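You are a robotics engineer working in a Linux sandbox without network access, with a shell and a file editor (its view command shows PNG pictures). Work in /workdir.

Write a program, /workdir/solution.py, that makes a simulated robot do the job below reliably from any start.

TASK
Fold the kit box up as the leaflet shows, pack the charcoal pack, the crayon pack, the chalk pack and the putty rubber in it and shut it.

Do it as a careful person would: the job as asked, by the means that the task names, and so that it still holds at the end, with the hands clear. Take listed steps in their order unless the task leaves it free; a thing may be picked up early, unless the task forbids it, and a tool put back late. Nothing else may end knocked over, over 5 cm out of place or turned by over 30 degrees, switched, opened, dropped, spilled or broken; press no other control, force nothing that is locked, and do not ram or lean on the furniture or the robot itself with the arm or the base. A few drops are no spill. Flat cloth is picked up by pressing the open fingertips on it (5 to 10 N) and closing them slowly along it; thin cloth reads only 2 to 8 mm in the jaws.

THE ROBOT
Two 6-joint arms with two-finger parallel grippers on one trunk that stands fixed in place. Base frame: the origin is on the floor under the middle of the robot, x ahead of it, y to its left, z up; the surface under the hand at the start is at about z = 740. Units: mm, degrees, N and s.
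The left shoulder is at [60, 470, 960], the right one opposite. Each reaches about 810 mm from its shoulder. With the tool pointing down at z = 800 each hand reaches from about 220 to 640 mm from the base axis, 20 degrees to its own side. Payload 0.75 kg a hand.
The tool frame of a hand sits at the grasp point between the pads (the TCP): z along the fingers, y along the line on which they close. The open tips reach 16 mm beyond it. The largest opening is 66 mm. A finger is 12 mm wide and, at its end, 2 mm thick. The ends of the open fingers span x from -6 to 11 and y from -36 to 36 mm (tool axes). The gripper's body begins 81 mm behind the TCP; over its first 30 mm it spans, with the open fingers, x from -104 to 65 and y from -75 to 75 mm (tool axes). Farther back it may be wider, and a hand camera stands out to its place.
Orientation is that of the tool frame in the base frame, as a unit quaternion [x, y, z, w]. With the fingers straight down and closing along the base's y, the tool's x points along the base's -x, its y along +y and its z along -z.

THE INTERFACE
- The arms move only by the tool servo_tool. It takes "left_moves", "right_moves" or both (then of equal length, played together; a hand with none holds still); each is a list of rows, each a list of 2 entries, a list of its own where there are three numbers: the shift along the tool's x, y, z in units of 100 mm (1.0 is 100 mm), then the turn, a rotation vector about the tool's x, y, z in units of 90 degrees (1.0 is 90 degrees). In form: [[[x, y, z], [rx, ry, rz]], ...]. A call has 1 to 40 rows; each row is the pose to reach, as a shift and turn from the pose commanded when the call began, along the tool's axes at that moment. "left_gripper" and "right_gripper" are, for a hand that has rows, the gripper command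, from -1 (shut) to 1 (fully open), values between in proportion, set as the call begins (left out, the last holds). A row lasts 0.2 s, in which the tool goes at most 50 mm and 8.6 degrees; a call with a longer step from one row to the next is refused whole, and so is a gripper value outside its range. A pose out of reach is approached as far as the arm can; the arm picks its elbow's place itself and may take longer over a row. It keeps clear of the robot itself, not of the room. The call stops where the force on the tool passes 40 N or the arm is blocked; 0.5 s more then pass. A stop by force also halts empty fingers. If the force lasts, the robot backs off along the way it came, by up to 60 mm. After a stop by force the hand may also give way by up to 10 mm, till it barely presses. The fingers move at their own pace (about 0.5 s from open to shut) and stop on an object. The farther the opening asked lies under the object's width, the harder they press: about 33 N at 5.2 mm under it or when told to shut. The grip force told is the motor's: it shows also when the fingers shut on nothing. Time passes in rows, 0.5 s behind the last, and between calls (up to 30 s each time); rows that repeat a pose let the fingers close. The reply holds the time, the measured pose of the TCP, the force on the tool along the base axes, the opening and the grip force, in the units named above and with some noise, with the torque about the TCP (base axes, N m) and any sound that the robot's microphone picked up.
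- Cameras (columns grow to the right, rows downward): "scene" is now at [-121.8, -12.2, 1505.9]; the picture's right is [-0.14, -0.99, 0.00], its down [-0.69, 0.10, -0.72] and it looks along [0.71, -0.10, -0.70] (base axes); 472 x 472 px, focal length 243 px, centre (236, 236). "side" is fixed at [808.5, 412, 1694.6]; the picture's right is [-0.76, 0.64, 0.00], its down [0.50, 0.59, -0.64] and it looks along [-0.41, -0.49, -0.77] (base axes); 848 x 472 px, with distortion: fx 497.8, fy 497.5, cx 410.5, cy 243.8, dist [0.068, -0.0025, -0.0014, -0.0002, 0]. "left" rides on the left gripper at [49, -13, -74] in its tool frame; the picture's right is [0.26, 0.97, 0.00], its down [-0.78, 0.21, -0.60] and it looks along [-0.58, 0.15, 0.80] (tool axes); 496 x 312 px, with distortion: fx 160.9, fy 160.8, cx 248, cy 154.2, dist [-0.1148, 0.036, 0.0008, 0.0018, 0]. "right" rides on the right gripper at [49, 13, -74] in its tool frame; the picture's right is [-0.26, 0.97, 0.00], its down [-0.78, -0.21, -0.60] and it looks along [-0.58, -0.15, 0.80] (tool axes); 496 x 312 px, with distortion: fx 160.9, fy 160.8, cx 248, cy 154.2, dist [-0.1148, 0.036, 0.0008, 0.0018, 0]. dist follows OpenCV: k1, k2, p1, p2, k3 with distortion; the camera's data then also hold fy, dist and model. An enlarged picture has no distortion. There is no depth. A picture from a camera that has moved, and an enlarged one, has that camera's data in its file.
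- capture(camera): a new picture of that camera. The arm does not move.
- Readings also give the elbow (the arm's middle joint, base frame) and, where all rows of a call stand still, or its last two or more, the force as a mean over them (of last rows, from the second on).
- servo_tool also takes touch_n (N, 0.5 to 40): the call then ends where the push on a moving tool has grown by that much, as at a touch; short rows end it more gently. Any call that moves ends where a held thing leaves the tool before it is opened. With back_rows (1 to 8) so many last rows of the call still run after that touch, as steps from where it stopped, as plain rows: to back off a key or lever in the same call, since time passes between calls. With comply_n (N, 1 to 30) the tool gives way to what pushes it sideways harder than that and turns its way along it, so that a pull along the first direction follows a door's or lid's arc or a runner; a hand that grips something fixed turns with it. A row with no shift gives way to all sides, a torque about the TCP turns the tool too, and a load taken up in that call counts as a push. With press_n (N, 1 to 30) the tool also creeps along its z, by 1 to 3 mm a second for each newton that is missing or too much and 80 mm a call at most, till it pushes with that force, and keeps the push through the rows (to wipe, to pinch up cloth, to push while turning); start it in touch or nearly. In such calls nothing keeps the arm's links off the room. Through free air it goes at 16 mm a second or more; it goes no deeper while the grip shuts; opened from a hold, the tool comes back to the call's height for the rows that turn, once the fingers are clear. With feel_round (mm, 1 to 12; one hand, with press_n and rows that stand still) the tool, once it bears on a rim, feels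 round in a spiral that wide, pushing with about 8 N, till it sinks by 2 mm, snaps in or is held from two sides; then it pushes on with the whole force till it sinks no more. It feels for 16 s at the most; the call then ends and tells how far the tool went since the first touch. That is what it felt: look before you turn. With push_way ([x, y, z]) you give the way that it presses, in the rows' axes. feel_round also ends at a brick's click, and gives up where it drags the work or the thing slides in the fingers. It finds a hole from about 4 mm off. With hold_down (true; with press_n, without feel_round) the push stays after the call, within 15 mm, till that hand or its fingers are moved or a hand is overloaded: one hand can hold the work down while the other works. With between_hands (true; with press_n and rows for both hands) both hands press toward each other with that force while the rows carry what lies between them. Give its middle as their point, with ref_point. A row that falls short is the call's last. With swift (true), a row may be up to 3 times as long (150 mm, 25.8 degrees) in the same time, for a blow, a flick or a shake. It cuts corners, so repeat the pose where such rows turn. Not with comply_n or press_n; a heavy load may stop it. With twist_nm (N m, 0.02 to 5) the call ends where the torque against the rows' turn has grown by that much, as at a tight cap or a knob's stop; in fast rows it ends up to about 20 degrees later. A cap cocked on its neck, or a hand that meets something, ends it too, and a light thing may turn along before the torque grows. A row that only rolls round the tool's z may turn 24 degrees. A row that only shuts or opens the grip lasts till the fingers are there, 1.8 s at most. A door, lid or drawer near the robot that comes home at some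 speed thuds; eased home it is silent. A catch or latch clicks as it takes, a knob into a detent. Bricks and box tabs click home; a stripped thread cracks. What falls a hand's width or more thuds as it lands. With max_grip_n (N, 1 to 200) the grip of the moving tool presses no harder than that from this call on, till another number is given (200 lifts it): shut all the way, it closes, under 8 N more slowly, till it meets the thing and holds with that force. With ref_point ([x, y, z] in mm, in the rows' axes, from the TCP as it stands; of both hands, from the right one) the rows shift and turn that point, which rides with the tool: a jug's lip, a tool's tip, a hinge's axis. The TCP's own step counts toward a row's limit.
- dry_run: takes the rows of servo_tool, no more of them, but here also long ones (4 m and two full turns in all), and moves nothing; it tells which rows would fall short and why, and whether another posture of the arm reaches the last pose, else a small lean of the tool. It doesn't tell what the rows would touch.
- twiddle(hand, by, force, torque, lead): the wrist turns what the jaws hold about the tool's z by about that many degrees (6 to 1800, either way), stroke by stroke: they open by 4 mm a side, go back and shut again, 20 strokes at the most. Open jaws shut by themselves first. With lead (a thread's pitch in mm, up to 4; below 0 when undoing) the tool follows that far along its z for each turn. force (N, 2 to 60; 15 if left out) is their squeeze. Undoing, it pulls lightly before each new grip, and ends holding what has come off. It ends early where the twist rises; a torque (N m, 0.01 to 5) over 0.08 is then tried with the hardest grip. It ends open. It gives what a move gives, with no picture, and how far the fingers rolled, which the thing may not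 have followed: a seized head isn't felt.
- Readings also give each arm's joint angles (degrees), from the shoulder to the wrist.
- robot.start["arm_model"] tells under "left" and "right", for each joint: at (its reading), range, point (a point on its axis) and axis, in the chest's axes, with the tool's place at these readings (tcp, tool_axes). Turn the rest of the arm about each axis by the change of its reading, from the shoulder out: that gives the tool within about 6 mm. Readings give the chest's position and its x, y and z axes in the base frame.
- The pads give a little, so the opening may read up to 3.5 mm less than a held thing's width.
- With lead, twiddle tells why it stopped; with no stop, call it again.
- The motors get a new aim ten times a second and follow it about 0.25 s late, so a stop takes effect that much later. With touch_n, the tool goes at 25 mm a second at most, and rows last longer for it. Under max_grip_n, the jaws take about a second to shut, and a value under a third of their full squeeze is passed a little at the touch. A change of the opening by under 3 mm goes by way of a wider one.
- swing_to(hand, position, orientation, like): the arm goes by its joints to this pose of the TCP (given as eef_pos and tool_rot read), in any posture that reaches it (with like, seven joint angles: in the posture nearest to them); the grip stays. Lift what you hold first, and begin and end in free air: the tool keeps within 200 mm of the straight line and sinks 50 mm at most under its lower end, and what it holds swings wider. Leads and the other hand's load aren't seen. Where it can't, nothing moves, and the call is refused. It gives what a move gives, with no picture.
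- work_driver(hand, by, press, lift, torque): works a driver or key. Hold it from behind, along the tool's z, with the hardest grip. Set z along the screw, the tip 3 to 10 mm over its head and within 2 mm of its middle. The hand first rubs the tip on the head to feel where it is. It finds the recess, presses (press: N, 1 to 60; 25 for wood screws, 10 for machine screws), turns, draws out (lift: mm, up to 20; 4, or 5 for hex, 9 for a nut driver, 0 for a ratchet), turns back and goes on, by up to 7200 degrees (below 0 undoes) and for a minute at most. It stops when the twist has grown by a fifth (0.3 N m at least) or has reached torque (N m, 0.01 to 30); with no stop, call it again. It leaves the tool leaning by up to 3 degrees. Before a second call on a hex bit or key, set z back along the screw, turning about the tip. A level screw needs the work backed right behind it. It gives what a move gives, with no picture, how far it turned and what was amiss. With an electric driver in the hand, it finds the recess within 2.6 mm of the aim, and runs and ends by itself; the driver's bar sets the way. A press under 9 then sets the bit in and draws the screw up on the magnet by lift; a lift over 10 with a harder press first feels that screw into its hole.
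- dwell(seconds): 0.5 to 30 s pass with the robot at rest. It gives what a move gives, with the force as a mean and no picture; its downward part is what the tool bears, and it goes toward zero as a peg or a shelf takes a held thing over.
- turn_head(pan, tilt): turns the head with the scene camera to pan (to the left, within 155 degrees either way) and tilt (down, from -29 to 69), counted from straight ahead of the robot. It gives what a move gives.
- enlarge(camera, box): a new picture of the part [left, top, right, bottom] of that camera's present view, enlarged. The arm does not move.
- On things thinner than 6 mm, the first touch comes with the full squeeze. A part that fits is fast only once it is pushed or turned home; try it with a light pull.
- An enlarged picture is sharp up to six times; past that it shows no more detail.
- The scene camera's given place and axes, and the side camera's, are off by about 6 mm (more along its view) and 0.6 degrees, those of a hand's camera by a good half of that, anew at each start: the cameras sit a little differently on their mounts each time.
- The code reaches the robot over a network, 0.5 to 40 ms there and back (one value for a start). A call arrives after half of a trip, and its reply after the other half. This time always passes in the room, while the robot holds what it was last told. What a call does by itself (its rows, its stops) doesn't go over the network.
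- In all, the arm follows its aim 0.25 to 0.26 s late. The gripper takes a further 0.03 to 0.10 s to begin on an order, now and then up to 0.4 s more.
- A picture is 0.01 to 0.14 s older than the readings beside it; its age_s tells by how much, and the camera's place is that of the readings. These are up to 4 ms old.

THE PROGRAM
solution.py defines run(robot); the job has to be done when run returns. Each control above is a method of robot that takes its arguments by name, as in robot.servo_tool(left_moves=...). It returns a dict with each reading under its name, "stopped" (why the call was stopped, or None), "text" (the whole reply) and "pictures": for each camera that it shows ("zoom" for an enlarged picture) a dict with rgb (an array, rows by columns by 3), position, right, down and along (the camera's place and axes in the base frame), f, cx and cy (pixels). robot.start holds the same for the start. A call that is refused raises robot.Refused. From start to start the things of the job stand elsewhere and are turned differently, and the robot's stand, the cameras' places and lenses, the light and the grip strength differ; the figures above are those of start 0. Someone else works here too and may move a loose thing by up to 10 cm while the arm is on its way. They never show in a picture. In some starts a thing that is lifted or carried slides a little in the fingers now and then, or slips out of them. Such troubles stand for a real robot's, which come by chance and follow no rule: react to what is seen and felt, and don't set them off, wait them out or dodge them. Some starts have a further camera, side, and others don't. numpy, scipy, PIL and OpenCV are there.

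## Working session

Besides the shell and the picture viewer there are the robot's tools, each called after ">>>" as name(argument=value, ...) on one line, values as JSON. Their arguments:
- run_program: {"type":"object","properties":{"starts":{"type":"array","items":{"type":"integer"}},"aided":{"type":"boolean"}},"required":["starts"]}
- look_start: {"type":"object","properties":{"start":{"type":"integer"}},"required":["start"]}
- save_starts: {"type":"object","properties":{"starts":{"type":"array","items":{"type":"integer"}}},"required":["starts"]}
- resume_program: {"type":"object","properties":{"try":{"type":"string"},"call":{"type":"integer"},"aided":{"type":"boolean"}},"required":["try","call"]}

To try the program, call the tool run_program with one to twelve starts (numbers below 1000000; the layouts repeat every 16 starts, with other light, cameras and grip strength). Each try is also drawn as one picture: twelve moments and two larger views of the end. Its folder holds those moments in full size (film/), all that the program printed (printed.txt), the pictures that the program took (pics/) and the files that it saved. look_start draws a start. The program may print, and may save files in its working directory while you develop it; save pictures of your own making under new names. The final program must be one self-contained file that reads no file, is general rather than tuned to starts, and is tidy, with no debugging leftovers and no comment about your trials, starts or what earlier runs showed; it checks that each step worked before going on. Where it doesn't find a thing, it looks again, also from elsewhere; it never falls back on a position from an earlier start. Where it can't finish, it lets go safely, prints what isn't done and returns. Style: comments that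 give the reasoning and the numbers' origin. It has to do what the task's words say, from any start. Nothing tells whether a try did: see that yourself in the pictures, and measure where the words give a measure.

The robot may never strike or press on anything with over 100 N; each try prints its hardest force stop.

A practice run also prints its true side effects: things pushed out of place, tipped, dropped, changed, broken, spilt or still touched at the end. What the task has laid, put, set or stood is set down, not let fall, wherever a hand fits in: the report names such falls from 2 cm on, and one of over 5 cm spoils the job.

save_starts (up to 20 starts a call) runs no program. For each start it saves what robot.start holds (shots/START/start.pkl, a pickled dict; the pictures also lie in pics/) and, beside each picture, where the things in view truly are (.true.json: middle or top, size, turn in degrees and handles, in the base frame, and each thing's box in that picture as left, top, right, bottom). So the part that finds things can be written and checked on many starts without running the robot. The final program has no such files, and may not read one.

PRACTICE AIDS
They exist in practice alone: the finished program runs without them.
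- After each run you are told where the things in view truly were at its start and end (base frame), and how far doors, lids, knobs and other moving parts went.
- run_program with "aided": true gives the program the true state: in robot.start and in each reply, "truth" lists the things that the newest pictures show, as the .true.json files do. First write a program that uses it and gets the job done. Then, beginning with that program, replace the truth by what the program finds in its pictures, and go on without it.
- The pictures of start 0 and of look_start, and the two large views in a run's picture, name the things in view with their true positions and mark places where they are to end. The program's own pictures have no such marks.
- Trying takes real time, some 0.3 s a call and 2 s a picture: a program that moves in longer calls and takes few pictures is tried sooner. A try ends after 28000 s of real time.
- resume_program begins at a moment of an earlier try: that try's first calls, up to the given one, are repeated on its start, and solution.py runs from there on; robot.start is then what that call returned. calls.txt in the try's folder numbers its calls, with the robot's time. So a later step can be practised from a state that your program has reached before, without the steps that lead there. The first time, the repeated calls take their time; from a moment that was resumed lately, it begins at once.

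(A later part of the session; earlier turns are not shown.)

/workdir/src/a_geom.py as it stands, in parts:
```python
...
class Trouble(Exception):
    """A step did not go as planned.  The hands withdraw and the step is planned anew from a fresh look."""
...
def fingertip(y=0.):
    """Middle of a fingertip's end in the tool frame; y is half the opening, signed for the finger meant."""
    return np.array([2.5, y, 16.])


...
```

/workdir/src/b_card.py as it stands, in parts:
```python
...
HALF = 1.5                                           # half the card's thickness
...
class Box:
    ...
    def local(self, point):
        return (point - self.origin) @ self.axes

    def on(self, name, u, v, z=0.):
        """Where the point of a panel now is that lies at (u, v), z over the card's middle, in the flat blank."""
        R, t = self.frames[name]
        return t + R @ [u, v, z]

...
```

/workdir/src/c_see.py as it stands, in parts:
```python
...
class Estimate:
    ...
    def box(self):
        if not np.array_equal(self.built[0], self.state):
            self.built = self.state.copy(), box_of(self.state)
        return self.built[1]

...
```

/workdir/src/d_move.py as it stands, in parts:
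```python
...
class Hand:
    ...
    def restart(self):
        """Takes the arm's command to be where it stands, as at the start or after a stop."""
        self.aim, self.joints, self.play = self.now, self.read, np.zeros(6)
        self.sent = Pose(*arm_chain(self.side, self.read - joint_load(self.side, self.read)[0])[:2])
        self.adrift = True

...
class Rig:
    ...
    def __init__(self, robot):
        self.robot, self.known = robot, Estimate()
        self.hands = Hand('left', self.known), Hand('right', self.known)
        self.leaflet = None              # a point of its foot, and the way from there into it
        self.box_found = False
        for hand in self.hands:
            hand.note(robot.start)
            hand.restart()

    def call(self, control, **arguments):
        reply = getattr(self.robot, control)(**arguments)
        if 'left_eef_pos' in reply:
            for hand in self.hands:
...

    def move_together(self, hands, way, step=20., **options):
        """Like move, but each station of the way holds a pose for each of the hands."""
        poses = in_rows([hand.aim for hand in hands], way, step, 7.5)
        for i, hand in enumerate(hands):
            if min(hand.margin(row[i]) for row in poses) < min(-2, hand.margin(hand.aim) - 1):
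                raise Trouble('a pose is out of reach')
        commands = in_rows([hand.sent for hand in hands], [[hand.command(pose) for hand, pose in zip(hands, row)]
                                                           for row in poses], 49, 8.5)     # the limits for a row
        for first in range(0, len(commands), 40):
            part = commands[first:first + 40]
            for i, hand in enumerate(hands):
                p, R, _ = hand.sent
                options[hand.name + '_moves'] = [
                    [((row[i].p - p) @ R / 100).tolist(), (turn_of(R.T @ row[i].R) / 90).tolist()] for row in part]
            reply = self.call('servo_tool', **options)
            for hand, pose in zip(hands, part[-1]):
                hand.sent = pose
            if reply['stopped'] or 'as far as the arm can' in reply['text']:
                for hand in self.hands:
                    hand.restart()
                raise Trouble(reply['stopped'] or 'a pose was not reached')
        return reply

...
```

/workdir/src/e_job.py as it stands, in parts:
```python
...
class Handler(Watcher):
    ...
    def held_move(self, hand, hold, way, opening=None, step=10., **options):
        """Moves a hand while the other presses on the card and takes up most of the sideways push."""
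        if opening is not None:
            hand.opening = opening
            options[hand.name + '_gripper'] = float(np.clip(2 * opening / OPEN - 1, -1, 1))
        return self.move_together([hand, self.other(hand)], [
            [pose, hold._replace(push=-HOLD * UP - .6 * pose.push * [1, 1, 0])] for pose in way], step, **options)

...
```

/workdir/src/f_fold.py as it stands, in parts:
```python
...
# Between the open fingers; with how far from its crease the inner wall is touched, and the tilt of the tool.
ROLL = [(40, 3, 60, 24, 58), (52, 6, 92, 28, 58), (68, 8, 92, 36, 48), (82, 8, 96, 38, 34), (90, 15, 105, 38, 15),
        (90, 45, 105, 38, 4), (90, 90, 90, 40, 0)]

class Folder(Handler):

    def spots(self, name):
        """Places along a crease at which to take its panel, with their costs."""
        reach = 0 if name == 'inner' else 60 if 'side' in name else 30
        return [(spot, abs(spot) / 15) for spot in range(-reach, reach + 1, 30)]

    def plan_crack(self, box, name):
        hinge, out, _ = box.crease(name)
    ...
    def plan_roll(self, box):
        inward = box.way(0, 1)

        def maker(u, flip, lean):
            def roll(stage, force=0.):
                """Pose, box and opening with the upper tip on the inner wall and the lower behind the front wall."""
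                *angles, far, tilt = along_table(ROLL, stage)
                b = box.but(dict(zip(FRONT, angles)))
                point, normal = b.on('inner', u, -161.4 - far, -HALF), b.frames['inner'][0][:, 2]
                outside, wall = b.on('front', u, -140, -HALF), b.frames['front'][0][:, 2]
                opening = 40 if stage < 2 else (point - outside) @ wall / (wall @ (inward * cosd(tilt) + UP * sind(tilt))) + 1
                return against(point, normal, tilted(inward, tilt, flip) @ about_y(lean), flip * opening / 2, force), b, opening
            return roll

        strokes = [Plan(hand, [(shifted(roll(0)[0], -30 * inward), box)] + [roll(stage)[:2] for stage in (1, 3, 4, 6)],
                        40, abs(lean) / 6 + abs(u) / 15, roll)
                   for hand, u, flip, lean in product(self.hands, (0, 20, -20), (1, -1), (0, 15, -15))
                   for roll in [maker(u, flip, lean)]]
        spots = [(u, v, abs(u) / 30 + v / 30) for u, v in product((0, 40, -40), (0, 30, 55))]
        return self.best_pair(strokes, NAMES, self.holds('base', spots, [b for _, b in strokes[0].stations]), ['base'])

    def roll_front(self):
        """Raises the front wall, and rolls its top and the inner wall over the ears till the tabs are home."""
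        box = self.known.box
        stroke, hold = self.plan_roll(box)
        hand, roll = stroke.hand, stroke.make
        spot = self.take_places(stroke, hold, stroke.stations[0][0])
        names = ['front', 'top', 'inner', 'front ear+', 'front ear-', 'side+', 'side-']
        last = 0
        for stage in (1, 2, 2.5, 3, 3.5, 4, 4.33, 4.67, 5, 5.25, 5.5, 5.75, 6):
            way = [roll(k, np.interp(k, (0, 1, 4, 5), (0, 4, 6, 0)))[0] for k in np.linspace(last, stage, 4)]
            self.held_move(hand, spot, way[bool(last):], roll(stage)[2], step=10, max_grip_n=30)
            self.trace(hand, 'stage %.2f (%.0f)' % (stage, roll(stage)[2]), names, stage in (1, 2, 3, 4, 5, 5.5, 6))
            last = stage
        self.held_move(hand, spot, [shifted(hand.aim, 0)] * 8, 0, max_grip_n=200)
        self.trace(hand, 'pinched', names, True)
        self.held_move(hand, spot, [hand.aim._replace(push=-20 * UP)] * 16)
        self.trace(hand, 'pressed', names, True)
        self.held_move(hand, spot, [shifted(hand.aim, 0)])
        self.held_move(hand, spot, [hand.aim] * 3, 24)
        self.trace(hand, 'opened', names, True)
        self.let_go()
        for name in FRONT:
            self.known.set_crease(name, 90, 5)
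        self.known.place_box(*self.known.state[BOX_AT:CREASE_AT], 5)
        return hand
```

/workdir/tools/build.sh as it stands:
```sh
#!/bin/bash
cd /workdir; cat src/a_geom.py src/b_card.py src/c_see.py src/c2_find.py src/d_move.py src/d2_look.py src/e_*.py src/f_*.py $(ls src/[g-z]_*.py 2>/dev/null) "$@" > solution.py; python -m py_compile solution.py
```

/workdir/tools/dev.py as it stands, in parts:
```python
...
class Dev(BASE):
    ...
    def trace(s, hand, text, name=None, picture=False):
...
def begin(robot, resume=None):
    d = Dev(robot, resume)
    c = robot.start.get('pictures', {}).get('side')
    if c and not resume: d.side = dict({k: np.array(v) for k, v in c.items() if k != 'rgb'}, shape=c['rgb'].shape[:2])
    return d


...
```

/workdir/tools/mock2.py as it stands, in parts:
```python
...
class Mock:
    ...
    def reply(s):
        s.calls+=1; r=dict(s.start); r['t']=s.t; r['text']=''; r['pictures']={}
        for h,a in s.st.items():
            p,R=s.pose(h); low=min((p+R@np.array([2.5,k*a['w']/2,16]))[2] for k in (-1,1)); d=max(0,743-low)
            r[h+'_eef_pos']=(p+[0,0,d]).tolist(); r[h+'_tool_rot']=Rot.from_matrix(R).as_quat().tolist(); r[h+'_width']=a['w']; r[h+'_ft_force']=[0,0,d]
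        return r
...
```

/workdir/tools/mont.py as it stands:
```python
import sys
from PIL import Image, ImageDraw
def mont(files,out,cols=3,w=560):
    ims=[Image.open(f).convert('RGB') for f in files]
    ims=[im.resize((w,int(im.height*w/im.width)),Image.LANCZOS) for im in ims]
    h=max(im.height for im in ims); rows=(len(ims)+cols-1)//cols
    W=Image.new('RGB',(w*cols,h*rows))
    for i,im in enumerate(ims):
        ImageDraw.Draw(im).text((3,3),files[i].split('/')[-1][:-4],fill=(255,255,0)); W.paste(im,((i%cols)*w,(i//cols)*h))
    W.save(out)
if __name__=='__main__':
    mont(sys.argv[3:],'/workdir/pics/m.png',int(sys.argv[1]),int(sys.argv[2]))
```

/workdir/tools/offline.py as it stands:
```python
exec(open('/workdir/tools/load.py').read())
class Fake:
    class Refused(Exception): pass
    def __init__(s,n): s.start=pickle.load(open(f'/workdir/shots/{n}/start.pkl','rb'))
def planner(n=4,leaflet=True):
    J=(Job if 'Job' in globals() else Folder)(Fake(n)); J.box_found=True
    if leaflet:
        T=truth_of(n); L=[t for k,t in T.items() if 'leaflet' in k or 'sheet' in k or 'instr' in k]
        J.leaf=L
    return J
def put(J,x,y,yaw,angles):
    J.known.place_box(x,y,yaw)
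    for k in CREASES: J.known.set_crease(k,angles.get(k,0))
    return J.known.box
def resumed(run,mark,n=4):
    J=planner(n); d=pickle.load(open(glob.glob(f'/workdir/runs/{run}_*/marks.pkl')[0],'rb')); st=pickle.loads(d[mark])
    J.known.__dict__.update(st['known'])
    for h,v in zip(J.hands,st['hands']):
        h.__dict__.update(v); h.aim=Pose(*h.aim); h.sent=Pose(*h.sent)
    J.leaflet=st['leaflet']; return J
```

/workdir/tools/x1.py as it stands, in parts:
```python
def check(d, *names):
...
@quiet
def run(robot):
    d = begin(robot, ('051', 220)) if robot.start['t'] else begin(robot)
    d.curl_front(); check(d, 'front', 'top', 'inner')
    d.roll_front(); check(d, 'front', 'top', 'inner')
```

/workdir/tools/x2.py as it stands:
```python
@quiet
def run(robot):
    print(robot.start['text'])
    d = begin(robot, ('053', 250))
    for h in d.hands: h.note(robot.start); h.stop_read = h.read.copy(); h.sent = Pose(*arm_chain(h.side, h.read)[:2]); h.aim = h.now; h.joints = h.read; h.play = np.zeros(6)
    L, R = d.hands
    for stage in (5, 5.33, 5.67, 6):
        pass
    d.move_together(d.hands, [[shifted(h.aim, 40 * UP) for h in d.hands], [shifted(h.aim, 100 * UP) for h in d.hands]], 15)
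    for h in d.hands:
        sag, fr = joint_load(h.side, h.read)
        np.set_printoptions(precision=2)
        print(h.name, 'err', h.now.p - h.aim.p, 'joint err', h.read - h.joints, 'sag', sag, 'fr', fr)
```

>>> resume_program(try="053_start4", call=266)

```text
start 4: the program ran to its end; ended at 496 s after 1 calls; force stops 0; side effects: kit box front is still touched; kit box inner is still touched; picture: runs/054_start4/film.png
truly, at the start (base frame, mm): kit box middle [412.0, 35.0, 741.0], turned -165.0 degrees; charcoal pack middle [512.0, 430.0, 749.0], turned -65.0 degrees; kit box inside top [413.0, 33.0, 743.0], turned -165.0 degrees; crayon pack middle [650.0, 365.0, 748.0], turned 138.0 degrees; chalk pack middle [631.0, -557.0, 750.0], turned 45.0 degrees; putty rubber middle [500.0, -499.0, 749.0], turned 42.0 degrees; kit box front wall middle [378.0, 158.0, 741.0], turned to -0.0 degrees (shut 90.0, open 0.0); kit box wall top middle [370.0, 187.0, 741.0], turned to -0.0 degrees (shut 90.0, open 0.0); kit box right lid wing middle [371.0, -241.0, 741.0], turned to 0.0 degrees (shut 90.0, open 0.0); kit box right back ear middle [328.0, -121.0, 741.0], turned to 0.0 degrees (shut 90.0, open 0.0); kit box inner wall middle [362.0, 215.0, 741.0], turned to 0.0 degrees (shut 90.0, open 0.0); kit box lid middle [479.0, -207.0, 741.0], turned to 0.0 degrees (shut 90.0, open 0.0); kit box left front ear middle [497.0, 190.0, 741.0], turned to -0.0 degrees (shut 90.0, open 0.0); kit box back wall middle [447.0, -89.0, 741.0], turned to -0.0 degrees (shut 90.0, open 0.0); kit box right front ear middle [260.0, 125.0, 741.0], turned to -0.0 degrees (shut 90.0, open 0.0); kit box left side middle [531.0, 68.0, 741.0], turned to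 0.0 degrees (shut 90.0, open 0.0)
truly, at the end (base frame, mm): kit box middle [434.0, 90.0, 747.0], turned -180.0 degrees; charcoal pack middle [512.0, 430.0, 749.0], turned -65.0 degrees; kit box inside top [434.0, 88.0, 748.0], turned -180.0 degrees; crayon pack middle [650.0, 365.0, 748.0], turned 138.0 degrees; chalk pack middle [631.0, -557.0, 750.0], turned 45.0 degrees; putty rubber middle [500.0, -499.0, 749.0], turned 42.0 degrees; kit box wall top middle [434.0, 195.0, 808.0], turned to 3.7 degrees (shut 90.0, open 0.0); kit box inner wall middle [434.0, 171.0, 802.0], turned to 111.6 degrees (shut 90.0, open 0.0); kit box front wall middle [434.0, 193.0, 778.0], turned to 82.9 degrees (shut 90.0, open 0.0); kit box left front ear middle [503.0, 187.0, 780.0], turned to 88.6 degrees (shut 90.0, open 0.0); kit box right front ear middle [364.0, 187.0, 780.0], turned to 88.6 degrees (shut 90.0, open 0.0); kit box right back ear middle [365.0, -13.0, 771.0], turned to 83.5 degrees (shut 90.0, open 0.0); kit box left back ear middle [505.0, -13.0, 771.0], turned to 83.7 degrees (shut 90.0, open 0.0); kit box right side middle [336.0, 88.0, 773.0], turned to 85.1 degrees (shut 90.0, open 0.0); kit box left side middle [533.0, 89.0, 773.0], turned to 85.1 degrees (shut 90.0, open 0.0); kit box back wall middle [435.0, -38.0, 742.0], turned to 2.4 degrees (shut 90.0, open 0.0)
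truly, parts that move: kit box front wall turns from 90 (shut) to 0 (open) degrees: -0 at the start, -0.2 to 90 on the way, 82.9 at the end; kit box wall top turns from 90 (shut) to 0 (open) degrees: -0 at the start, -0 to 8.2 on the way, 3.7 at the end; kit box right lid wing turns from 90 (shut) to 0 (open) degrees: 0 at the start, 0 to 0.2 on the way, 0.2 at the end; kit box right back ear turns from 90 (shut) to 0 (open) degrees: 0 at the start, 0 to 83.8 on the way, 83.5 at the end; kit box inner wall turns from 90 (shut) to 0 (open) degrees: 0 at the start, 0 to 127.2 on the way, 111.6 at the end; kit box lid turns from 90 (shut) to 0 (open) degrees: 0 at the start, 0 to 0 on the way, -0 at the end; kit box left front ear turns from 90 (shut) to 0 (open) degrees: -0 at the start, -0 to 122.2 on the way, 88.6 at the end; kit box back wall turns from 90 (shut) to 0 (open) degrees: -0 at the start, -0 to 2.4 on the way, 2.4 at the end
pped in row 3 (left hand): the held thing left the tool; the commanded pose is now the measured one
```

```bash
cd /workdir; cat runs/054_start4/trace.txt | cut -c1-260
```

```text
t: 495.4
left_eef_pos: [431.4, 181.0, 785.9]
left_tool_rot: [0.046, 0.997, -0.065, 0.014]
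left_ft_force: [1.5, 0.1, 4.6]
left_moment: [0.19, 0.19, -0.06]
left_width: 35.0
left_grasp_force: 0.1
left_joint angles: [35.6, 34.5, 0.0, 94.8, 7.5, 45.5, 25.3]
left_elbow: [239.1, 346.2, 1175.2]
right_eef_pos: [420.4, 57.1, 752.0]
right_tool_rot: [0.671, 0.685, 0.201, -0.201]
right_ft_force: [4.8, 5.1, -2.1]
right_moment: [-0.09, 0.07, 0.07]
right_width: 0.0
right_grasp_force: 17.4
right_joint angles: [49.2, 59.4, 0.0, 58.9, 33.6, 40.8, 116.1]
right_elbow: [250.5, -250.3, 1061.3]
left joints allow a turn about the tool's z of: [200.0, -150.0]
right joints allow a turn about the tool's z of: [60.0, -290.0]
chest position: [-0.1, 0.0, 959.9]
chest axes: [[1.0, 0.0, 0.0001], [0.0, 1.0, 0.0001], [-0.0001, -0.0001, 1.0]]
head pan, tilt: [-0.1, 55.1]
stopped in row 3 (left hand): the held thing left the tool; the commanded pose is now the measured one
STOP 251 stopped in row 3 (left hand): the held thing left the tool; the commanded pose is now the measured one
Traceback (most recent call last):
  File "solution.py", line 1438, in run
    try: f(robot)
         ~^^^^^^^
  File "solution.py", line 1451, in run
    d.move_together(d.hands, [[shifted(h.aim, 40 * UP) for h in d.hands], [shifted(h.aim, 100 * UP) for h in d.hands]], 15)
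    ~~~~~~~~~~~~~~~^^^^^^^^^^^^^^^^^^^^^^^^^^^^^^^^^^^^^^^^^^^^^^^^^^^^^^^^^^^^^^^^^^^^^^^^^^^^^^^^^^^^^^^^^^^^^^^^^^^^^^^^
  File "solution.py", line 701, in move_together
    raise Trouble(reply['stopped'] or 'a pose was not reached')
<run_path>.Trouble: stopped in row 3 (left hand): the held thing left the tool; the commanded pose is now the measured one
```

```bash
cd /workdir; sed -i 's/for h in d.hands\]\], 15)/for h in d.hands]], 15, left_gripper=.8)/; /print(robot.start/d' tools/x2.py; tools/build.sh tools/dev.py tools/x2.py
```

```text
(no output)
```

>>> resume_program(try="053_start4", call=266)

```text
start 4: the program ran to its end; ended at 497 s after 1 calls; force stops 0; side effects: none; picture: runs/055_start4/film.png
truly, at the start (base frame, mm): kit box middle [412.0, 35.0, 741.0], turned -165.0 degrees; charcoal pack middle [512.0, 430.0, 749.0], turned -65.0 degrees; kit box inside top [413.0, 33.0, 743.0], turned -165.0 degrees; crayon pack middle [650.0, 365.0, 748.0], turned 138.0 degrees; chalk pack middle [631.0, -557.0, 750.0], turned 45.0 degrees; putty rubber middle [500.0, -499.0, 749.0], turned 42.0 degrees; kit box front wall middle [378.0, 158.0, 741.0], turned to -0.0 degrees (shut 90.0, open 0.0); kit box wall top middle [370.0, 187.0, 741.0], turned to -0.0 degrees (shut 90.0, open 0.0); kit box right lid wing middle [371.0, -241.0, 741.0], turned to 0.0 degrees (shut 90.0, open 0.0); kit box right back ear middle [328.0, -121.0, 741.0], turned to 0.0 degrees (shut 90.0, open 0.0); kit box inner wall middle [362.0, 215.0, 741.0], turned to 0.0 degrees (shut 90.0, open 0.0); kit box lid middle [479.0, -207.0, 741.0], turned to 0.0 degrees (shut 90.0, open 0.0); kit box left front ear middle [497.0, 190.0, 741.0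], turned to -0.0 degrees (shut 90.0, open 0.0); kit box back wall middle [447.0, -89.0, 741.0], turned to -0.0 degrees (shut 90.0, open 0.0); kit box right front ear middle [260.0, 125.0, 741.0], turned to -0.0 degrees (shut 90.0, open 0.0); kit box left side middle [531.0, 68.0, 741.0], turned to 0.0 degrees (shut 90.0, open 0.0)
truly, at the end (base frame, mm): kit box middle [433.0, 76.0, 741.0], turned -180.0 degrees; charcoal pack middle [512.0, 430.0, 749.0], turned -65.0 degrees; kit box inside top [433.0, 75.0, 743.0], turned -180.0 degrees; crayon pack middle [650.0, 365.0, 748.0], turned 138.0 degrees; chalk pack middle [631.0, -557.0, 750.0], turned 45.0 degrees; putty rubber middle [500.0, -499.0, 749.0], turned 42.0 degrees; kit box inner wall middle [432.0, 202.0, 809.0], turned to 73.6 degrees (shut 90.0, open 0.0); kit box wall top middle [432.0, 214.0, 785.0], turned to 0.7 degrees (shut 90.0, open 0.0); kit box front wall middle [432.0, 195.0, 762.0], turned to 49.7 degrees (shut 90.0, open 0.0); kit box left front ear middle [502.0, 177.0, 771.0], turned to 85.4 degrees (shut 90.0, open 0.0); kit box right front ear middle [361.0, 176.0, 771.0], turned to 86.0 degrees (shut 90.0, open 0.0); kit box right side middle [333.0, 76.0, 768.0], turned to 83.0 degrees (shut 90.0, open 0.0); kit box right back ear middle [363.0, -26.0, 771.0], turned to 83.6 degrees (shut 90.0, open 0.0); kit box left side middle [532.0, 77.0, 768.0], turned to 83.9 degrees (shut 90.0, open 0.0); kit box left back ear middle [504.0, -25.0, 771.0], turned to 83.8 degrees (shut 90.0, open 0.0); kit box back wall middle [434.0, -52.0, 741.0], turned to 0.0 degrees (shut 90.0, open 0.0)
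truly, parts that move: kit box front wall turns from 90 (shut) to 0 (open) degrees: -0 at the start, -0 to 49.7 on the way, 49.7 at the end; kit box wall top turns from 90 (shut) to 0 (open) degrees: -0 at the start, -0 to 8.2 on the way, 0.7 at the end; kit box right lid wing turns from 90 (shut) to 0 (open) degrees: 0 at the start, 0 to 0.2 on the way, 0.2 at the end; kit box right back ear turns from 90 (shut) to 0 (open) degrees: 0 at the start, 0 to 83.7 on the way, 83.6 at the end; kit box inner wall turns from 90 (shut) to 0 (open) degrees: 0 at the start, 0 to 123.9 on the way, 73.6 at the end; kit box lid turns from 90 (shut) to 0 (open) degrees: 0 at the start, 0 to 0 on the way, -0 at the end; kit box left front ear turns from 90 (shut) to 0 (open) degrees: -0 at the start, -0 to 85.4 on the way, 85.4 at the end; kit box back wall turns from 90 (shut) to 0 (open) degrees: -0 at the start, -0 to -0 on the way, 0 at the end
```

```bash
cd /workdir; cat runs/055_start4/trace.txt | cut -c1-260
```

```text
left err [ 1.84 -1.18  8.52] joint err [ 0.03 -1.1   0.11 -0.08 -0.44 -0.15] sag [ 0.    1.28  0.38 -0.03  0.02  0.  ] fr [0.16 1.06 0.42 0.17 0.28 0.18]
right err [ 2.11  1.43 16.08] joint err [-0.02 -1.43 -0.08 -0.2   0.05  0.36] sag [ 0.    1.63  0.44 -0.14  0.07  0.  ] fr [0.16 1.29 0.42 0.17 0.28 0.18]
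```

```bash
cd /workdir; python - <<'E'
s=open('src/f_fold.py').read()
a=s.index('ROLL = ['); b=s.index('class Folder')
s=s[:a]+'''ROLL = [(40, 2, 62, 33, 60), (55, 3, 80, 34, 60), (72, 4, 76, 35, 58), (88, 4, 74, 36, 44), (90, 8, 105, 37, 18),
        (90, 35, 115, 37, 4), (90, 90, 90, 37, 0)]


'''+s[b:]
s=s.replace("opening = 40 if stage < 2 else (point","opening = 46 if stage <= 3 else (point")
s=s.replace("""                        40, abs(lean) / 6 + abs(u) / 15, roll)""","""                        46, abs(lean) / 6 + abs(u) / 15, roll)""")
a=s.index("        last = 0\n        for stage in (1, 2, 2.5"); b=s.index("        self.held_move(hand, spot, [hand.aim._replace(push=-20")
s=s[:a]+'''        for last, stage in zip((0, 1, 2, 3, 4, 4.5, 5), (1, 2, 3, 4, 4.5, 5, 6)):
            way = [roll(k, np.interp(k, (0, 1, 4, 5, 6), (0, 3, 6, 6, 0)))[0] for k in np.linspace(last, stage, 4)]
            self.held_move(hand, spot, way[bool(last):], roll(stage)[2] if stage < 6 else 0, step=10, max_grip_n=15)
            self.trace(hand, 'stage %.2f (%.0f)' % (stage, roll(stage)[2]), names, True)
        self.held_move(hand, spot, [hand.aim] * 5, 0, max_grip_n=200)
        self.trace(hand, 'pinched', names, True)
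'''+s[b:]
open('src/f_fold.py','w').write(s)

s=open('src/d_move.py').read()
s=s.replace('''                for hand in self.hands:
                    hand.restart()
                raise Trouble(''','''                for hand in self.hands:
                    hand.restart()
                # Card that touches both fingers in passing counts as a held thing to the robot.
                if 'left the tool' in str(reply['stopped']) and go_on:
                    done = np.argmin([np.linalg.norm(row[0].p - hands[0].aim.p) for row in poses])
                    return self.move_together(hands, poses[done:], step, go_on - 1, **options)
                raise Trouble(''')
s=s.replace("def move_together(self, hands, way, step=20., **options):","def move_together(self, hands, way, step=20., go_on=3, **options):")
open('src/d_move.py','w').write(s)
s=open('tools/x1.py').read()
s=s[:s.index('@quiet')]+'''@quiet
def run(robot):
    d = begin(robot, ('053', 250)) if robot.start['t'] else begin(robot)
    d.roll_front(); check(d, 'front', 'top', 'inner')
'''
open('tools/x1.py','w').write(s)
E
cat > /tmp/a.py <<'E'
exec(open('tools/offline.py').read())
J=resumed('053',250); box=J.known.box
st,ho=J.plan_roll(box); print(st.hand.name, st.cost, ho.cost, box.local(ho.stations[0][0].p))
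roll=st.make
for k in np.arange(0,6.1,.5):
    p,b,o=roll(k); print(k, round(o), box.local(p.p+p.R@fingertip(o/2)), box.local(p.p+p.R@fingertip(-o/2)), 'corner', box.local(b.on('top',0,-154.6)), 'edge', box.local(b.on('inner',0,-216)), 'gap', (b.on('front',0,-140,-HALF)-(p.p+p.R@fingertip(-o/2)))@b.frames['front'][0][:,2])
E
export OMP_NUM_THREADS=1 OPENBLAS_NUM_THREADS=1; python /tmp/a.py; tools/build.sh tools/dev.py tools/x1.py
```

```text
left 0.0 3.3333333333333335 [ 0.2 41.2 17.8]
0.0 46 [  -0.  -164.2   32.9] [  -0.  -141.2   72.7] corner [  -0.  -142.2   35.6] edge [   0.  -134.    93.2] gap -30.498300457730977
0.5 46 [   0.  -148.8   35.5] [   0.  -125.8   75.3] corner [  -0.  -137.4   40.6] edge [  -0.  -113.6   92.7] gap -33.4910499351129
1.0 46 [   0.  -134.3   34.8] [   0.  -111.3   74.6] corner [   0. -132.   45.] edge [  0.  -95.   87.3] gap -35.419649643149185
1.5 46 [  -0.  -124.1   36.9] [   0.  -100.4   76.3] corner [   0.  -125.2   49. ] edge [ -0.  -83.1  86.6] gap -35.81446323812869
2.0 46 [   0.  -113.7   37.3] [  0.  -89.4  76.4] corner [   0.  -117.9   52. ] edge [  0.  -71.3  84.2] gap -36.18214311038702
2.5 46 [  -0.  -107.8   38.9] [ -0.  -78.8  74.7] corner [   0.  -110.7   53.8] edge [  0.  -60.5  80.1] gap -36.53589554078734
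3.0 46 [   0.  -101.6   39.6] [  0.  -68.5  71.5] corner [   0.  -103.4   54.6] edge [  0.  -50.1  74.6] gap -36.87579011165045
3.5 46 [   0.  -104.5   36.5] [  0.  -65.3  60. ] corner [  -0.  -102.4   54.6] edge [  0.  -47.4  57.1] gap -38.686523419402405
4.0 40 [  -0.  -104.    35.9] [ -0.  -65.9  48.3] corner [  -0.  -101.5   54.6] edge [ -0.  -50.3  40. ] gap -37.091153357002646
4.5 34 [  -0. -104.   31.] [ -0.  -70.3  37.5] corner [  -0.  -101.5   54.6] edge [ -0.  -58.1  24.7] gap -32.69750008324188
5.0 26 [  -0. -104.   27.] [ -0.  -77.8  28.9] corner [  -0.  -101.5   54.6] edge [ -0.  -70.3  12.9] gap -25.199357872863757
5.5 20 [  -0.  -104.    21.7] [ -0.  -84.4  22.4] corner [  -0.  -101.5   54.6] edge [ -0.  -81.3   5. ] gap -18.556867073838816
6.0 11 [  -0.  -104.    17.6] [  0.  -93.2  17.6] corner [  -0.  -101.5   54.6] edge [  0.  -94.7   0. ] gap -9.800000000000008
```

>>> resume_program(try="053_start4", call=250, aided=true)

```text
start 4: the program ran to its end; ended at 493 s after 13 calls; force stops 1, the hardest at 40 N; side effects: kit box is still touched; kit box inner is still touched; picture: runs/056_start4/film.png
truly, at the start (base frame, mm): kit box middle [412.0, 35.0, 741.0], turned -165.0 degrees; charcoal pack middle [512.0, 430.0, 749.0], turned -65.0 degrees; kit box inside top [413.0, 33.0, 743.0], turned -165.0 degrees; crayon pack middle [650.0, 365.0, 748.0], turned 138.0 degrees; chalk pack middle [631.0, -557.0, 750.0], turned 45.0 degrees; putty rubber middle [500.0, -499.0, 749.0], turned 42.0 degrees; kit box front wall middle [378.0, 158.0, 741.0], turned to -0.0 degrees (shut 90.0, open 0.0); kit box wall top middle [370.0, 187.0, 741.0], turned to -0.0 degrees (shut 90.0, open 0.0); kit box right lid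 wing middle [371.0, -241.0, 741.0], turned to 0.0 degrees (shut 90.0, open 0.0); kit box right back ear middle [328.0, -121.0, 741.0], turned to 0.0 degrees (shut 90.0, open 0.0); kit box inner wall middle [362.0, 215.0, 741.0], turned to 0.0 degrees (shut 90.0, open 0.0); kit box lid middle [479.0, -207.0, 741.0], turned to 0.0 degrees (shut 90.0, open 0.0); kit box left front ear middle [497.0, 190.0, 741.0], turned to -0.0 degrees (shut 90.0, open 0.0); kit box back wall middle [447.0, -89.0, 741.0], turned to -0.0 degrees (shut 90.0, open 0.0); kit box right front ear middle [260.0, 125.0, 741.0], turned to -0.0 degrees (shut 90.0, open 0.0); kit box left side middle [531.0, 68.0, 741.0], turned to 0.0 degrees (shut 90.0, open 0.0)
truly, at the end (base frame, mm): kit box middle [432.0, 94.0, 741.0], turned -179.0 degrees; charcoal pack middle [512.0, 430.0, 749.0], turned -65.0 degrees; kit box inside top [432.0, 92.0, 743.0], turned -179.0 degrees; crayon pack middle [650.0, 365.0, 748.0], turned 138.0 degrees; chalk pack middle [631.0, -557.0, 750.0], turned 45.0 degrees; putty rubber middle [500.0, -499.0, 749.0], turned 42.0 degrees; kit box wall top middle [430.0, 192.0, 798.0], turned to 7.3 degrees (shut 90.0, open 0.0); kit box inner wall middle [431.0, 166.0, 799.0], turned to 84.6 degrees (shut 90.0, open 0.0); kit box front wall middle [430.0, 194.0, 768.0], turned to 92.2 degrees (shut 90.0, open 0.0); kit box left front ear middle [504.0, 188.0, 773.0], turned to 100.4 degrees (shut 90.0, open 0.0); kit box right front ear middle [357.0, 185.0, 773.0], turned to 101.1 degrees (shut 90.0, open 0.0); kit box back wall middle [434.0, -35.0, 742.0], turned to 0.0 degrees (shut 90.0, open 0.0); kit box right back ear middle [360.0, -9.0, 773.0], turned to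 83.7 degrees (shut 90.0, open 0.0); kit box left back ear middle [506.0, -7.0, 773.0], turned to 83.9 degrees (shut 90.0, open 0.0); kit box right side middle [330.0, 92.0, 768.0], turned to 78.9 degrees (shut 90.0, open 0.0); kit box left side middle [533.0, 95.0, 768.0], turned to 78.8 degrees (shut 90.0, open 0.0)
truly, parts that move: kit box front wall turns from 90 (shut) to 0 (open) degrees: -0 at the start, -0.2 to 92.5 on the way, 92.2 at the end; kit box wall top turns from 90 (shut) to 0 (open) degrees: -0 at the start, -0 to 8.4 on the way, 7.3 at the end; kit box right lid wing turns from 90 (shut) to 0 (open) degrees: 0 at the start, 0 to 0.2 on the way, 0.2 at the end; kit box right back ear turns from 90 (shut) to 0 (open) degrees: 0 at the start, 0 to 83.8 on the way, 83.7 at the end; kit box inner wall turns from 90 (shut) to 0 (open) degrees: 0 at the start, 0 to 127.2 on the way, 84.6 at the end; kit box lid turns from 90 (shut) to 0 (open) degrees: 0 at the start, 0 to 0 on the way, -0 at the end; kit box left front ear turns from 90 (shut) to 0 (open) degrees: -0 at the start, -0 to 100.8 on the way, 100.4 at the end; kit box back wall turns from 90 (shut) to 0 (open) degrees: -0 at the start, -0 to 0.1 on the way, 0 at the end
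ts limit at 40 N (the readings are from after the stop); the commanded pose is now the measured one
```

```bash
cd /workdir; cat runs/056_start4/trace.txt | cut -c1-260; ls runs/056_start4/pics/*zoom.png | wc -l; python tools/mont.py 4 400 runs/056_start4/pics/*zoom.png
```

```text
[256] l stage 1.00 (46): err [-3.  -3.  -2.4] F [ 6.2 -4.4  5.6] w 46.2 g 0.1 front=54.3 top=1.8 inner=81.8 front ear+=86.0 front ear-=85.4 side+=78.3 side-=75.6 box [431.0, 94.0, 741.0] -179.0 0
[258] l stage 2.00 (46): err [-1.8 -3.8 -4.1] F [ 2.3 -2.6 -3.1] w 46.2 g 0.7 front=65.3 top=3.0 inner=88.1 front ear+=86.0 front ear-=85.4 side+=78.3 side-=75.6 box [431.0, 94.0, 741.0] -179.0 0
[260] l stage 3.00 (46): err [-2.4 -4.3 -4.4] F [-0.3 -4.  -4.9] w 45.5 g 3.4 front=84.5 top=2.1 inner=87.2 front ear+=88.2 front ear-=90.0 side+=78.3 side-=76.6 box [431.0, 94.0, 741.0] -179.0 0
[262] l stage 4.00 (40): err [-4.  -2.1 12.1] F [ 17.8 -15.9  24.6] w 39.5 g 0.0 front=92.5 top=8.4 inner=82.2 front ear+=101.6 front ear-=100.8 side+=78.4 side-=78.3 box [431.0, 94.0, 741.0] -179.0 0
STOP 263 stopped in row 3 (left hand): the force on the tool passed its limit at 40 N (the readings are from after the stop); the commanded pose is now the measured one
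Traceback (most recent call last):
  File "solution.py", line 1440, in run
    try: f(robot)
         ~^^^^^^^
  File "solution.py", line 1475, in run
    d.roll_front(); check(d, 'front', 'top', 'inner')
    ~~~~~~~~~~~~^^
  File "solution.py", line 1305, in roll_front
    self.held_move(hand, spot, way[bool(last):], roll(stage)[2] if stage < 6 else 0, step=10, max_grip_n=15)
    ~~~~~~~~~~~~~~^^^^^^^^^^^^^^^^^^^^^^^^^^^^^^^^^^^^^^^^^^^^^^^^^^^^^^^^^^^^^^^^^^^^^^^^^^^^^^^^^^^^^^^^^^
  File "solution.py", line 1009, in held_move
    return self.move_together([hand, self.other(hand)], [
           ~~~~~~~~~~~~~~~~~~^^^^^^^^^^^^^^^^^^^^^^^^^^^^
  File "solution.py", line 705, in move_together
    raise Trouble(reply['stopped'] or 'a pose was not reached')
<run_path>.Trouble: stopped in row 3 (left hand): the force on the tool passed its limit at 40 N (the readings are from after the stop); the commanded pose is now the measured one

4
```

View /workdir/pics/m.png

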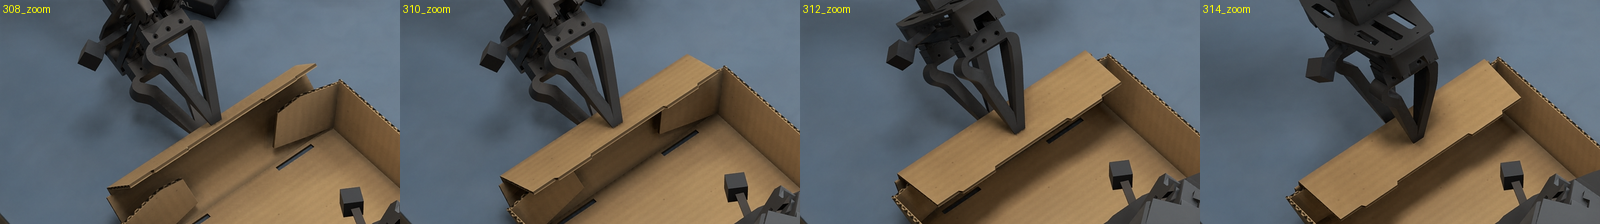

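```bash
cd /workdir; python - <<'E'
s=open('src/f_fold.py').read()
a=s.index('ROLL = ['); b=s.index('class Folder')
s=s[:a]+'''ROLL = [(40, 2, 62, 35, 60), (55, 3, 80, 36, 60), (70, 4, 76, 37, 58), (82, 4, 78, 37, 45), (83, 8, 108, 36, 20),
        (86, 35, 118, 36, 4), (90, 90, 90, 37, 0)]


'''+s[b:]
s=s.replace("opening = 46 if stage <= 3 else (point","opening = 47 if stage <= 3 else (point")
open('src/f_fold.py','w').write(s)
E
python /tmp/a.py | cut -c1-70; tools/build.sh tools/dev.py tools/x1.py
```

```text
left 0.0 3.3333333333333335 [ 0.2 41.2 17.8]
0.0 47 [  -0.  -164.3   33.9] [  -0.  -140.8   74.6] corner [  -0.  -1
0.5 47 [   0.  -148.2   36.4] [  -0.  -124.7   77.1] corner [  -0.  -1
1.0 47 [   0.  -133.3   35.3] [   0.  -109.8   76. ] corner [   0. -13
1.5 47 [   0.  -124.3   37.2] [   0.  -100.1   77.5] corner [   0.  -1
2.0 47 [   0.  -115.1   37.9] [ -0.  -90.2  77.7] corner [   0.  -119.
2.5 47 [  -0.  -111.3   38.8] [  0.  -82.1  75.6] corner [   0.  -114.
3.0 47 [   0.  -107.4   39.3] [  0.  -74.2  72.5] corner [   0.  -108.
3.5 43 [  -0.  -108.7   38.1] [ -0.  -72.1  61.5] corner [  -0.  -108.
4.0 37 [  -0.  -108.5   37.9] [  0.  -73.3  50.7] corner [   0.  -108.
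4.5 32 [   0.  -107.    32.8] [ -0.  -75.8  39.4] corner [  -0.  -106.
5.0 24 [  -0.  -105.9   28.5] [ -0.  -81.9  30.2] corner [  -0.  -105.
5.5 19 [   0.  -104.7   22.5] [  0.  -86.2  23.1] corner [   0.  -103.
6.0 11 [  -0.  -104.    17.6] [  0.  -93.2  17.6] corner [  -0.  -101.
```

>>> resume_program(try="053_start4", call=250, aided=true)

```text
start 4: the program ran to its end; ended at 493 s after 15 calls; force stops 1, the hardest at 40 N; side effects: kit box is still touched; kit box front is still touched; kit box inner is still touched; picture: runs/057_start4/film.png
truly, at the start (base frame, mm): kit box middle [412.0, 35.0, 741.0], turned -165.0 degrees; charcoal pack middle [512.0, 430.0, 749.0], turned -65.0 degrees; kit box inside top [413.0, 33.0, 743.0], turned -165.0 degrees; crayon pack middle [650.0, 365.0, 748.0], turned 138.0 degrees; chalk pack middle [631.0, -557.0, 750.0], turned 45.0 degrees; putty rubber middle [500.0, -499.0, 749.0], turned 42.0 degrees; kit box front wall middle [378.0, 158.0, 741.0], turned to -0.0 degrees (shut 90.0, open 0.0); kit box wall top middle [370.0, 187.0, 741.0], turned to -0.0 degrees (shut 90.0, open 0.0); kit box right lid wing middle [371.0, -241.0, 741.0], turned to 0.0 degrees (shut 90.0, open 0.0); kit box right back ear middle [328.0, -121.0, 741.0], turned to 0.0 degrees (shut 90.0, open 0.0); kit box inner wall middle [362.0, 215.0, 741.0], turned to 0.0 degrees (shut 90.0, open 0.0); kit box lid middle [479.0, -207.0, 741.0], turned to 0.0 degrees (shut 90.0, open 0.0); kit box left front ear middle [497.0, 190.0, 741.0], turned to -0.0 degrees (shut 90.0, open 0.0); kit box back wall middle [447.0, -89.0, 741.0], turned to -0.0 degrees (shut 90.0, open 0.0); kit box right front ear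 middle [260.0, 125.0, 741.0], turned to -0.0 degrees (shut 90.0, open 0.0); kit box left side middle [531.0, 68.0, 741.0], turned to 0.0 degrees (shut 90.0, open 0.0)
truly, at the end (base frame, mm): kit box middle [431.0, 94.0, 741.0], turned -179.0 degrees; charcoal pack middle [512.0, 430.0, 749.0], turned -65.0 degrees; kit box inside top [431.0, 92.0, 743.0], turned -179.0 degrees; crayon pack middle [650.0, 365.0, 748.0], turned 138.0 degrees; chalk pack middle [631.0, -557.0, 750.0], turned 45.0 degrees; putty rubber middle [500.0, -499.0, 749.0], turned 42.0 degrees; kit box inner wall middle [430.0, 170.0, 798.0], turned to 92.2 degrees (shut 90.0, open 0.0); kit box wall top middle [430.0, 196.0, 798.0], turned to 5.7 degrees (shut 90.0, open 0.0); kit box front wall middle [430.0, 196.0, 768.0], turned to 89.3 degrees (shut 90.0, open 0.0); kit box left front ear middle [503.0, 183.0, 772.0], turned to 111.3 degrees (shut 90.0, open 0.0); kit box back wall middle [433.0, -34.0, 742.0], turned to 0.1 degrees (shut 90.0, open 0.0); kit box right front ear middle [357.0, 191.0, 773.0], turned to 89.4 degrees (shut 90.0, open 0.0); kit box right back ear middle [360.0, -8.0, 773.0], turned to 83.7 degrees (shut 90.0, open 0.0); kit box left back ear middle [505.0, -6.0, 772.0], turned to 83.9 degrees (shut 90.0, open 0.0); kit box right side middle [330.0, 92.0, 768.0], turned to 79.0 degrees (shut 90.0, open 0.0); kit box left side middle [532.0, 96.0, 768.0], turned to 81.5 degrees (shut 90.0, open 0.0)
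truly, parts that move: kit box front wall turns from 90 (shut) to 0 (open) degrees: -0 at the start, -0 to 90.8 on the way, 89.3 at the end; kit box wall top turns from 90 (shut) to 0 (open) degrees: -0 at the start, -0 to 5.7 on the way, 5.7 at the end; kit box right lid wing turns from 90 (shut) to 0 (open) degrees: 0 at the start, 0 to 0 on the way, 0 at the end; kit box right back ear turns from 90 (shut) to 0 (open) degrees: 0 at the start, 0 to 83.7 on the way, 83.7 at the end; kit box inner wall turns from 90 (shut) to 0 (open) degrees: 0 at the start, 0 to 92.2 on the way, 92.2 at the end; kit box lid turns from 90 (shut) to 0 (open) degrees: 0 at the start, 0 to 0 on the way, 0 at the end; kit box left front ear turns from 90 (shut) to 0 (open) degrees: -0 at the start, -0 to 112.6 on the way, 111.3 at the end; kit box back wall turns from 90 (shut) to 0 (open) degrees: -0 at the start, -0 to 0.1 on the way, 0.1 at the end
ts limit at 40 N (the readings are from after the stop); the commanded pose is now the measured one
```

```bash
cd /workdir; cat runs/057_start4/trace.txt | cut -c1-260; ls runs/057_start4/pics/*zoom.png | wc -l; python tools/mont.py 4 400 runs/057_start4/pics/*zoom.png
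```

```text
[256] l stage 1.00 (47): err [-2.8 -3.  -2.8] F [ 6.6 -3.5  4.1] w 47.0 g 0.0 front=55.7 top=1.7 inner=80.5 front ear+=86.0 front ear-=85.4 side+=78.3 side-=75.6 box [430.0, 94.0, 741.0] -179.0 0
[258] l stage 2.00 (47): err [-1.8 -3.5 -4. ] F [ 2.4 -2.7 -3.4] w 47.0 g 0.0 front=64.1 top=2.8 inner=87.3 front ear+=86.0 front ear-=85.4 side+=78.3 side-=75.6 box [430.0, 94.0, 741.0] -179.0 0
[260] l stage 3.00 (47): err [-1.7 -4.5 -4.1] F [ 0.6 -3.9 -3.6] w 47.0 g 0.6 front=75.2 top=3.3 inner=90.9 front ear+=86.0 front ear-=88.2 side+=78.3 side-=75.6 box [430.0, 94.0, 741.0] -179.0 0
[262] l stage 4.00 (37): err [-2.2  5.4  8. ] F [ 8.1 -1.6 16.6] w 39.5 g 4.2 front=90.7 top=3.2 inner=90.6 front ear+=90.8 front ear-=111.7 side+=78.4 side-=79.2 box [430.0, 94.0, 741.0] -179.0 0
[264] l stage 4.50 (32): err [-2.7  6.5 17.9] F [17.  -8.4 25.2] w 36.9 g 11.4 front=90.8 top=5.6 inner=89.7 front ear+=91.5 front ear-=112.6 side+=78.6 side-=80.2 box [431.0, 94.0, 741.0] -179.0 0
STOP 265 stopped in row 3 (left hand): the force on the tool passed its limit at 40 N (the readings are from after the stop); the commanded pose is now the measured one
Traceback (most recent call last):
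  File "solution.py", line 1440, in run
    try: f(robot)
         ~^^^^^^^
  File "solution.py", line 1475, in run
    d.roll_front(); check(d, 'front', 'top', 'inner')
    ~~~~~~~~~~~~^^
  File "solution.py", line 1305, in roll_front
    self.held_move(hand, spot, way[bool(last):], roll(stage)[2] if stage < 6 else 0, step=10, max_grip_n=15)
    ~~~~~~~~~~~~~~^^^^^^^^^^^^^^^^^^^^^^^^^^^^^^^^^^^^^^^^^^^^^^^^^^^^^^^^^^^^^^^^^^^^^^^^^^^^^^^^^^^^^^^^^^
  File "solution.py", line 1009, in held_move
    return self.move_together([hand, self.other(hand)], [
           ~~~~~~~~~~~~~~~~~~^^^^^^^^^^^^^^^^^^^^^^^^^^^^
  File "solution.py", line 705, in move_together
    raise Trouble(reply['stopped'] or 'a pose was not reached')
<run_path>.Trouble: stopped in row 3 (left hand): the force on the tool passed its limit at 40 N (the readings are from after the stop); the commanded pose is now the measured one

5
```

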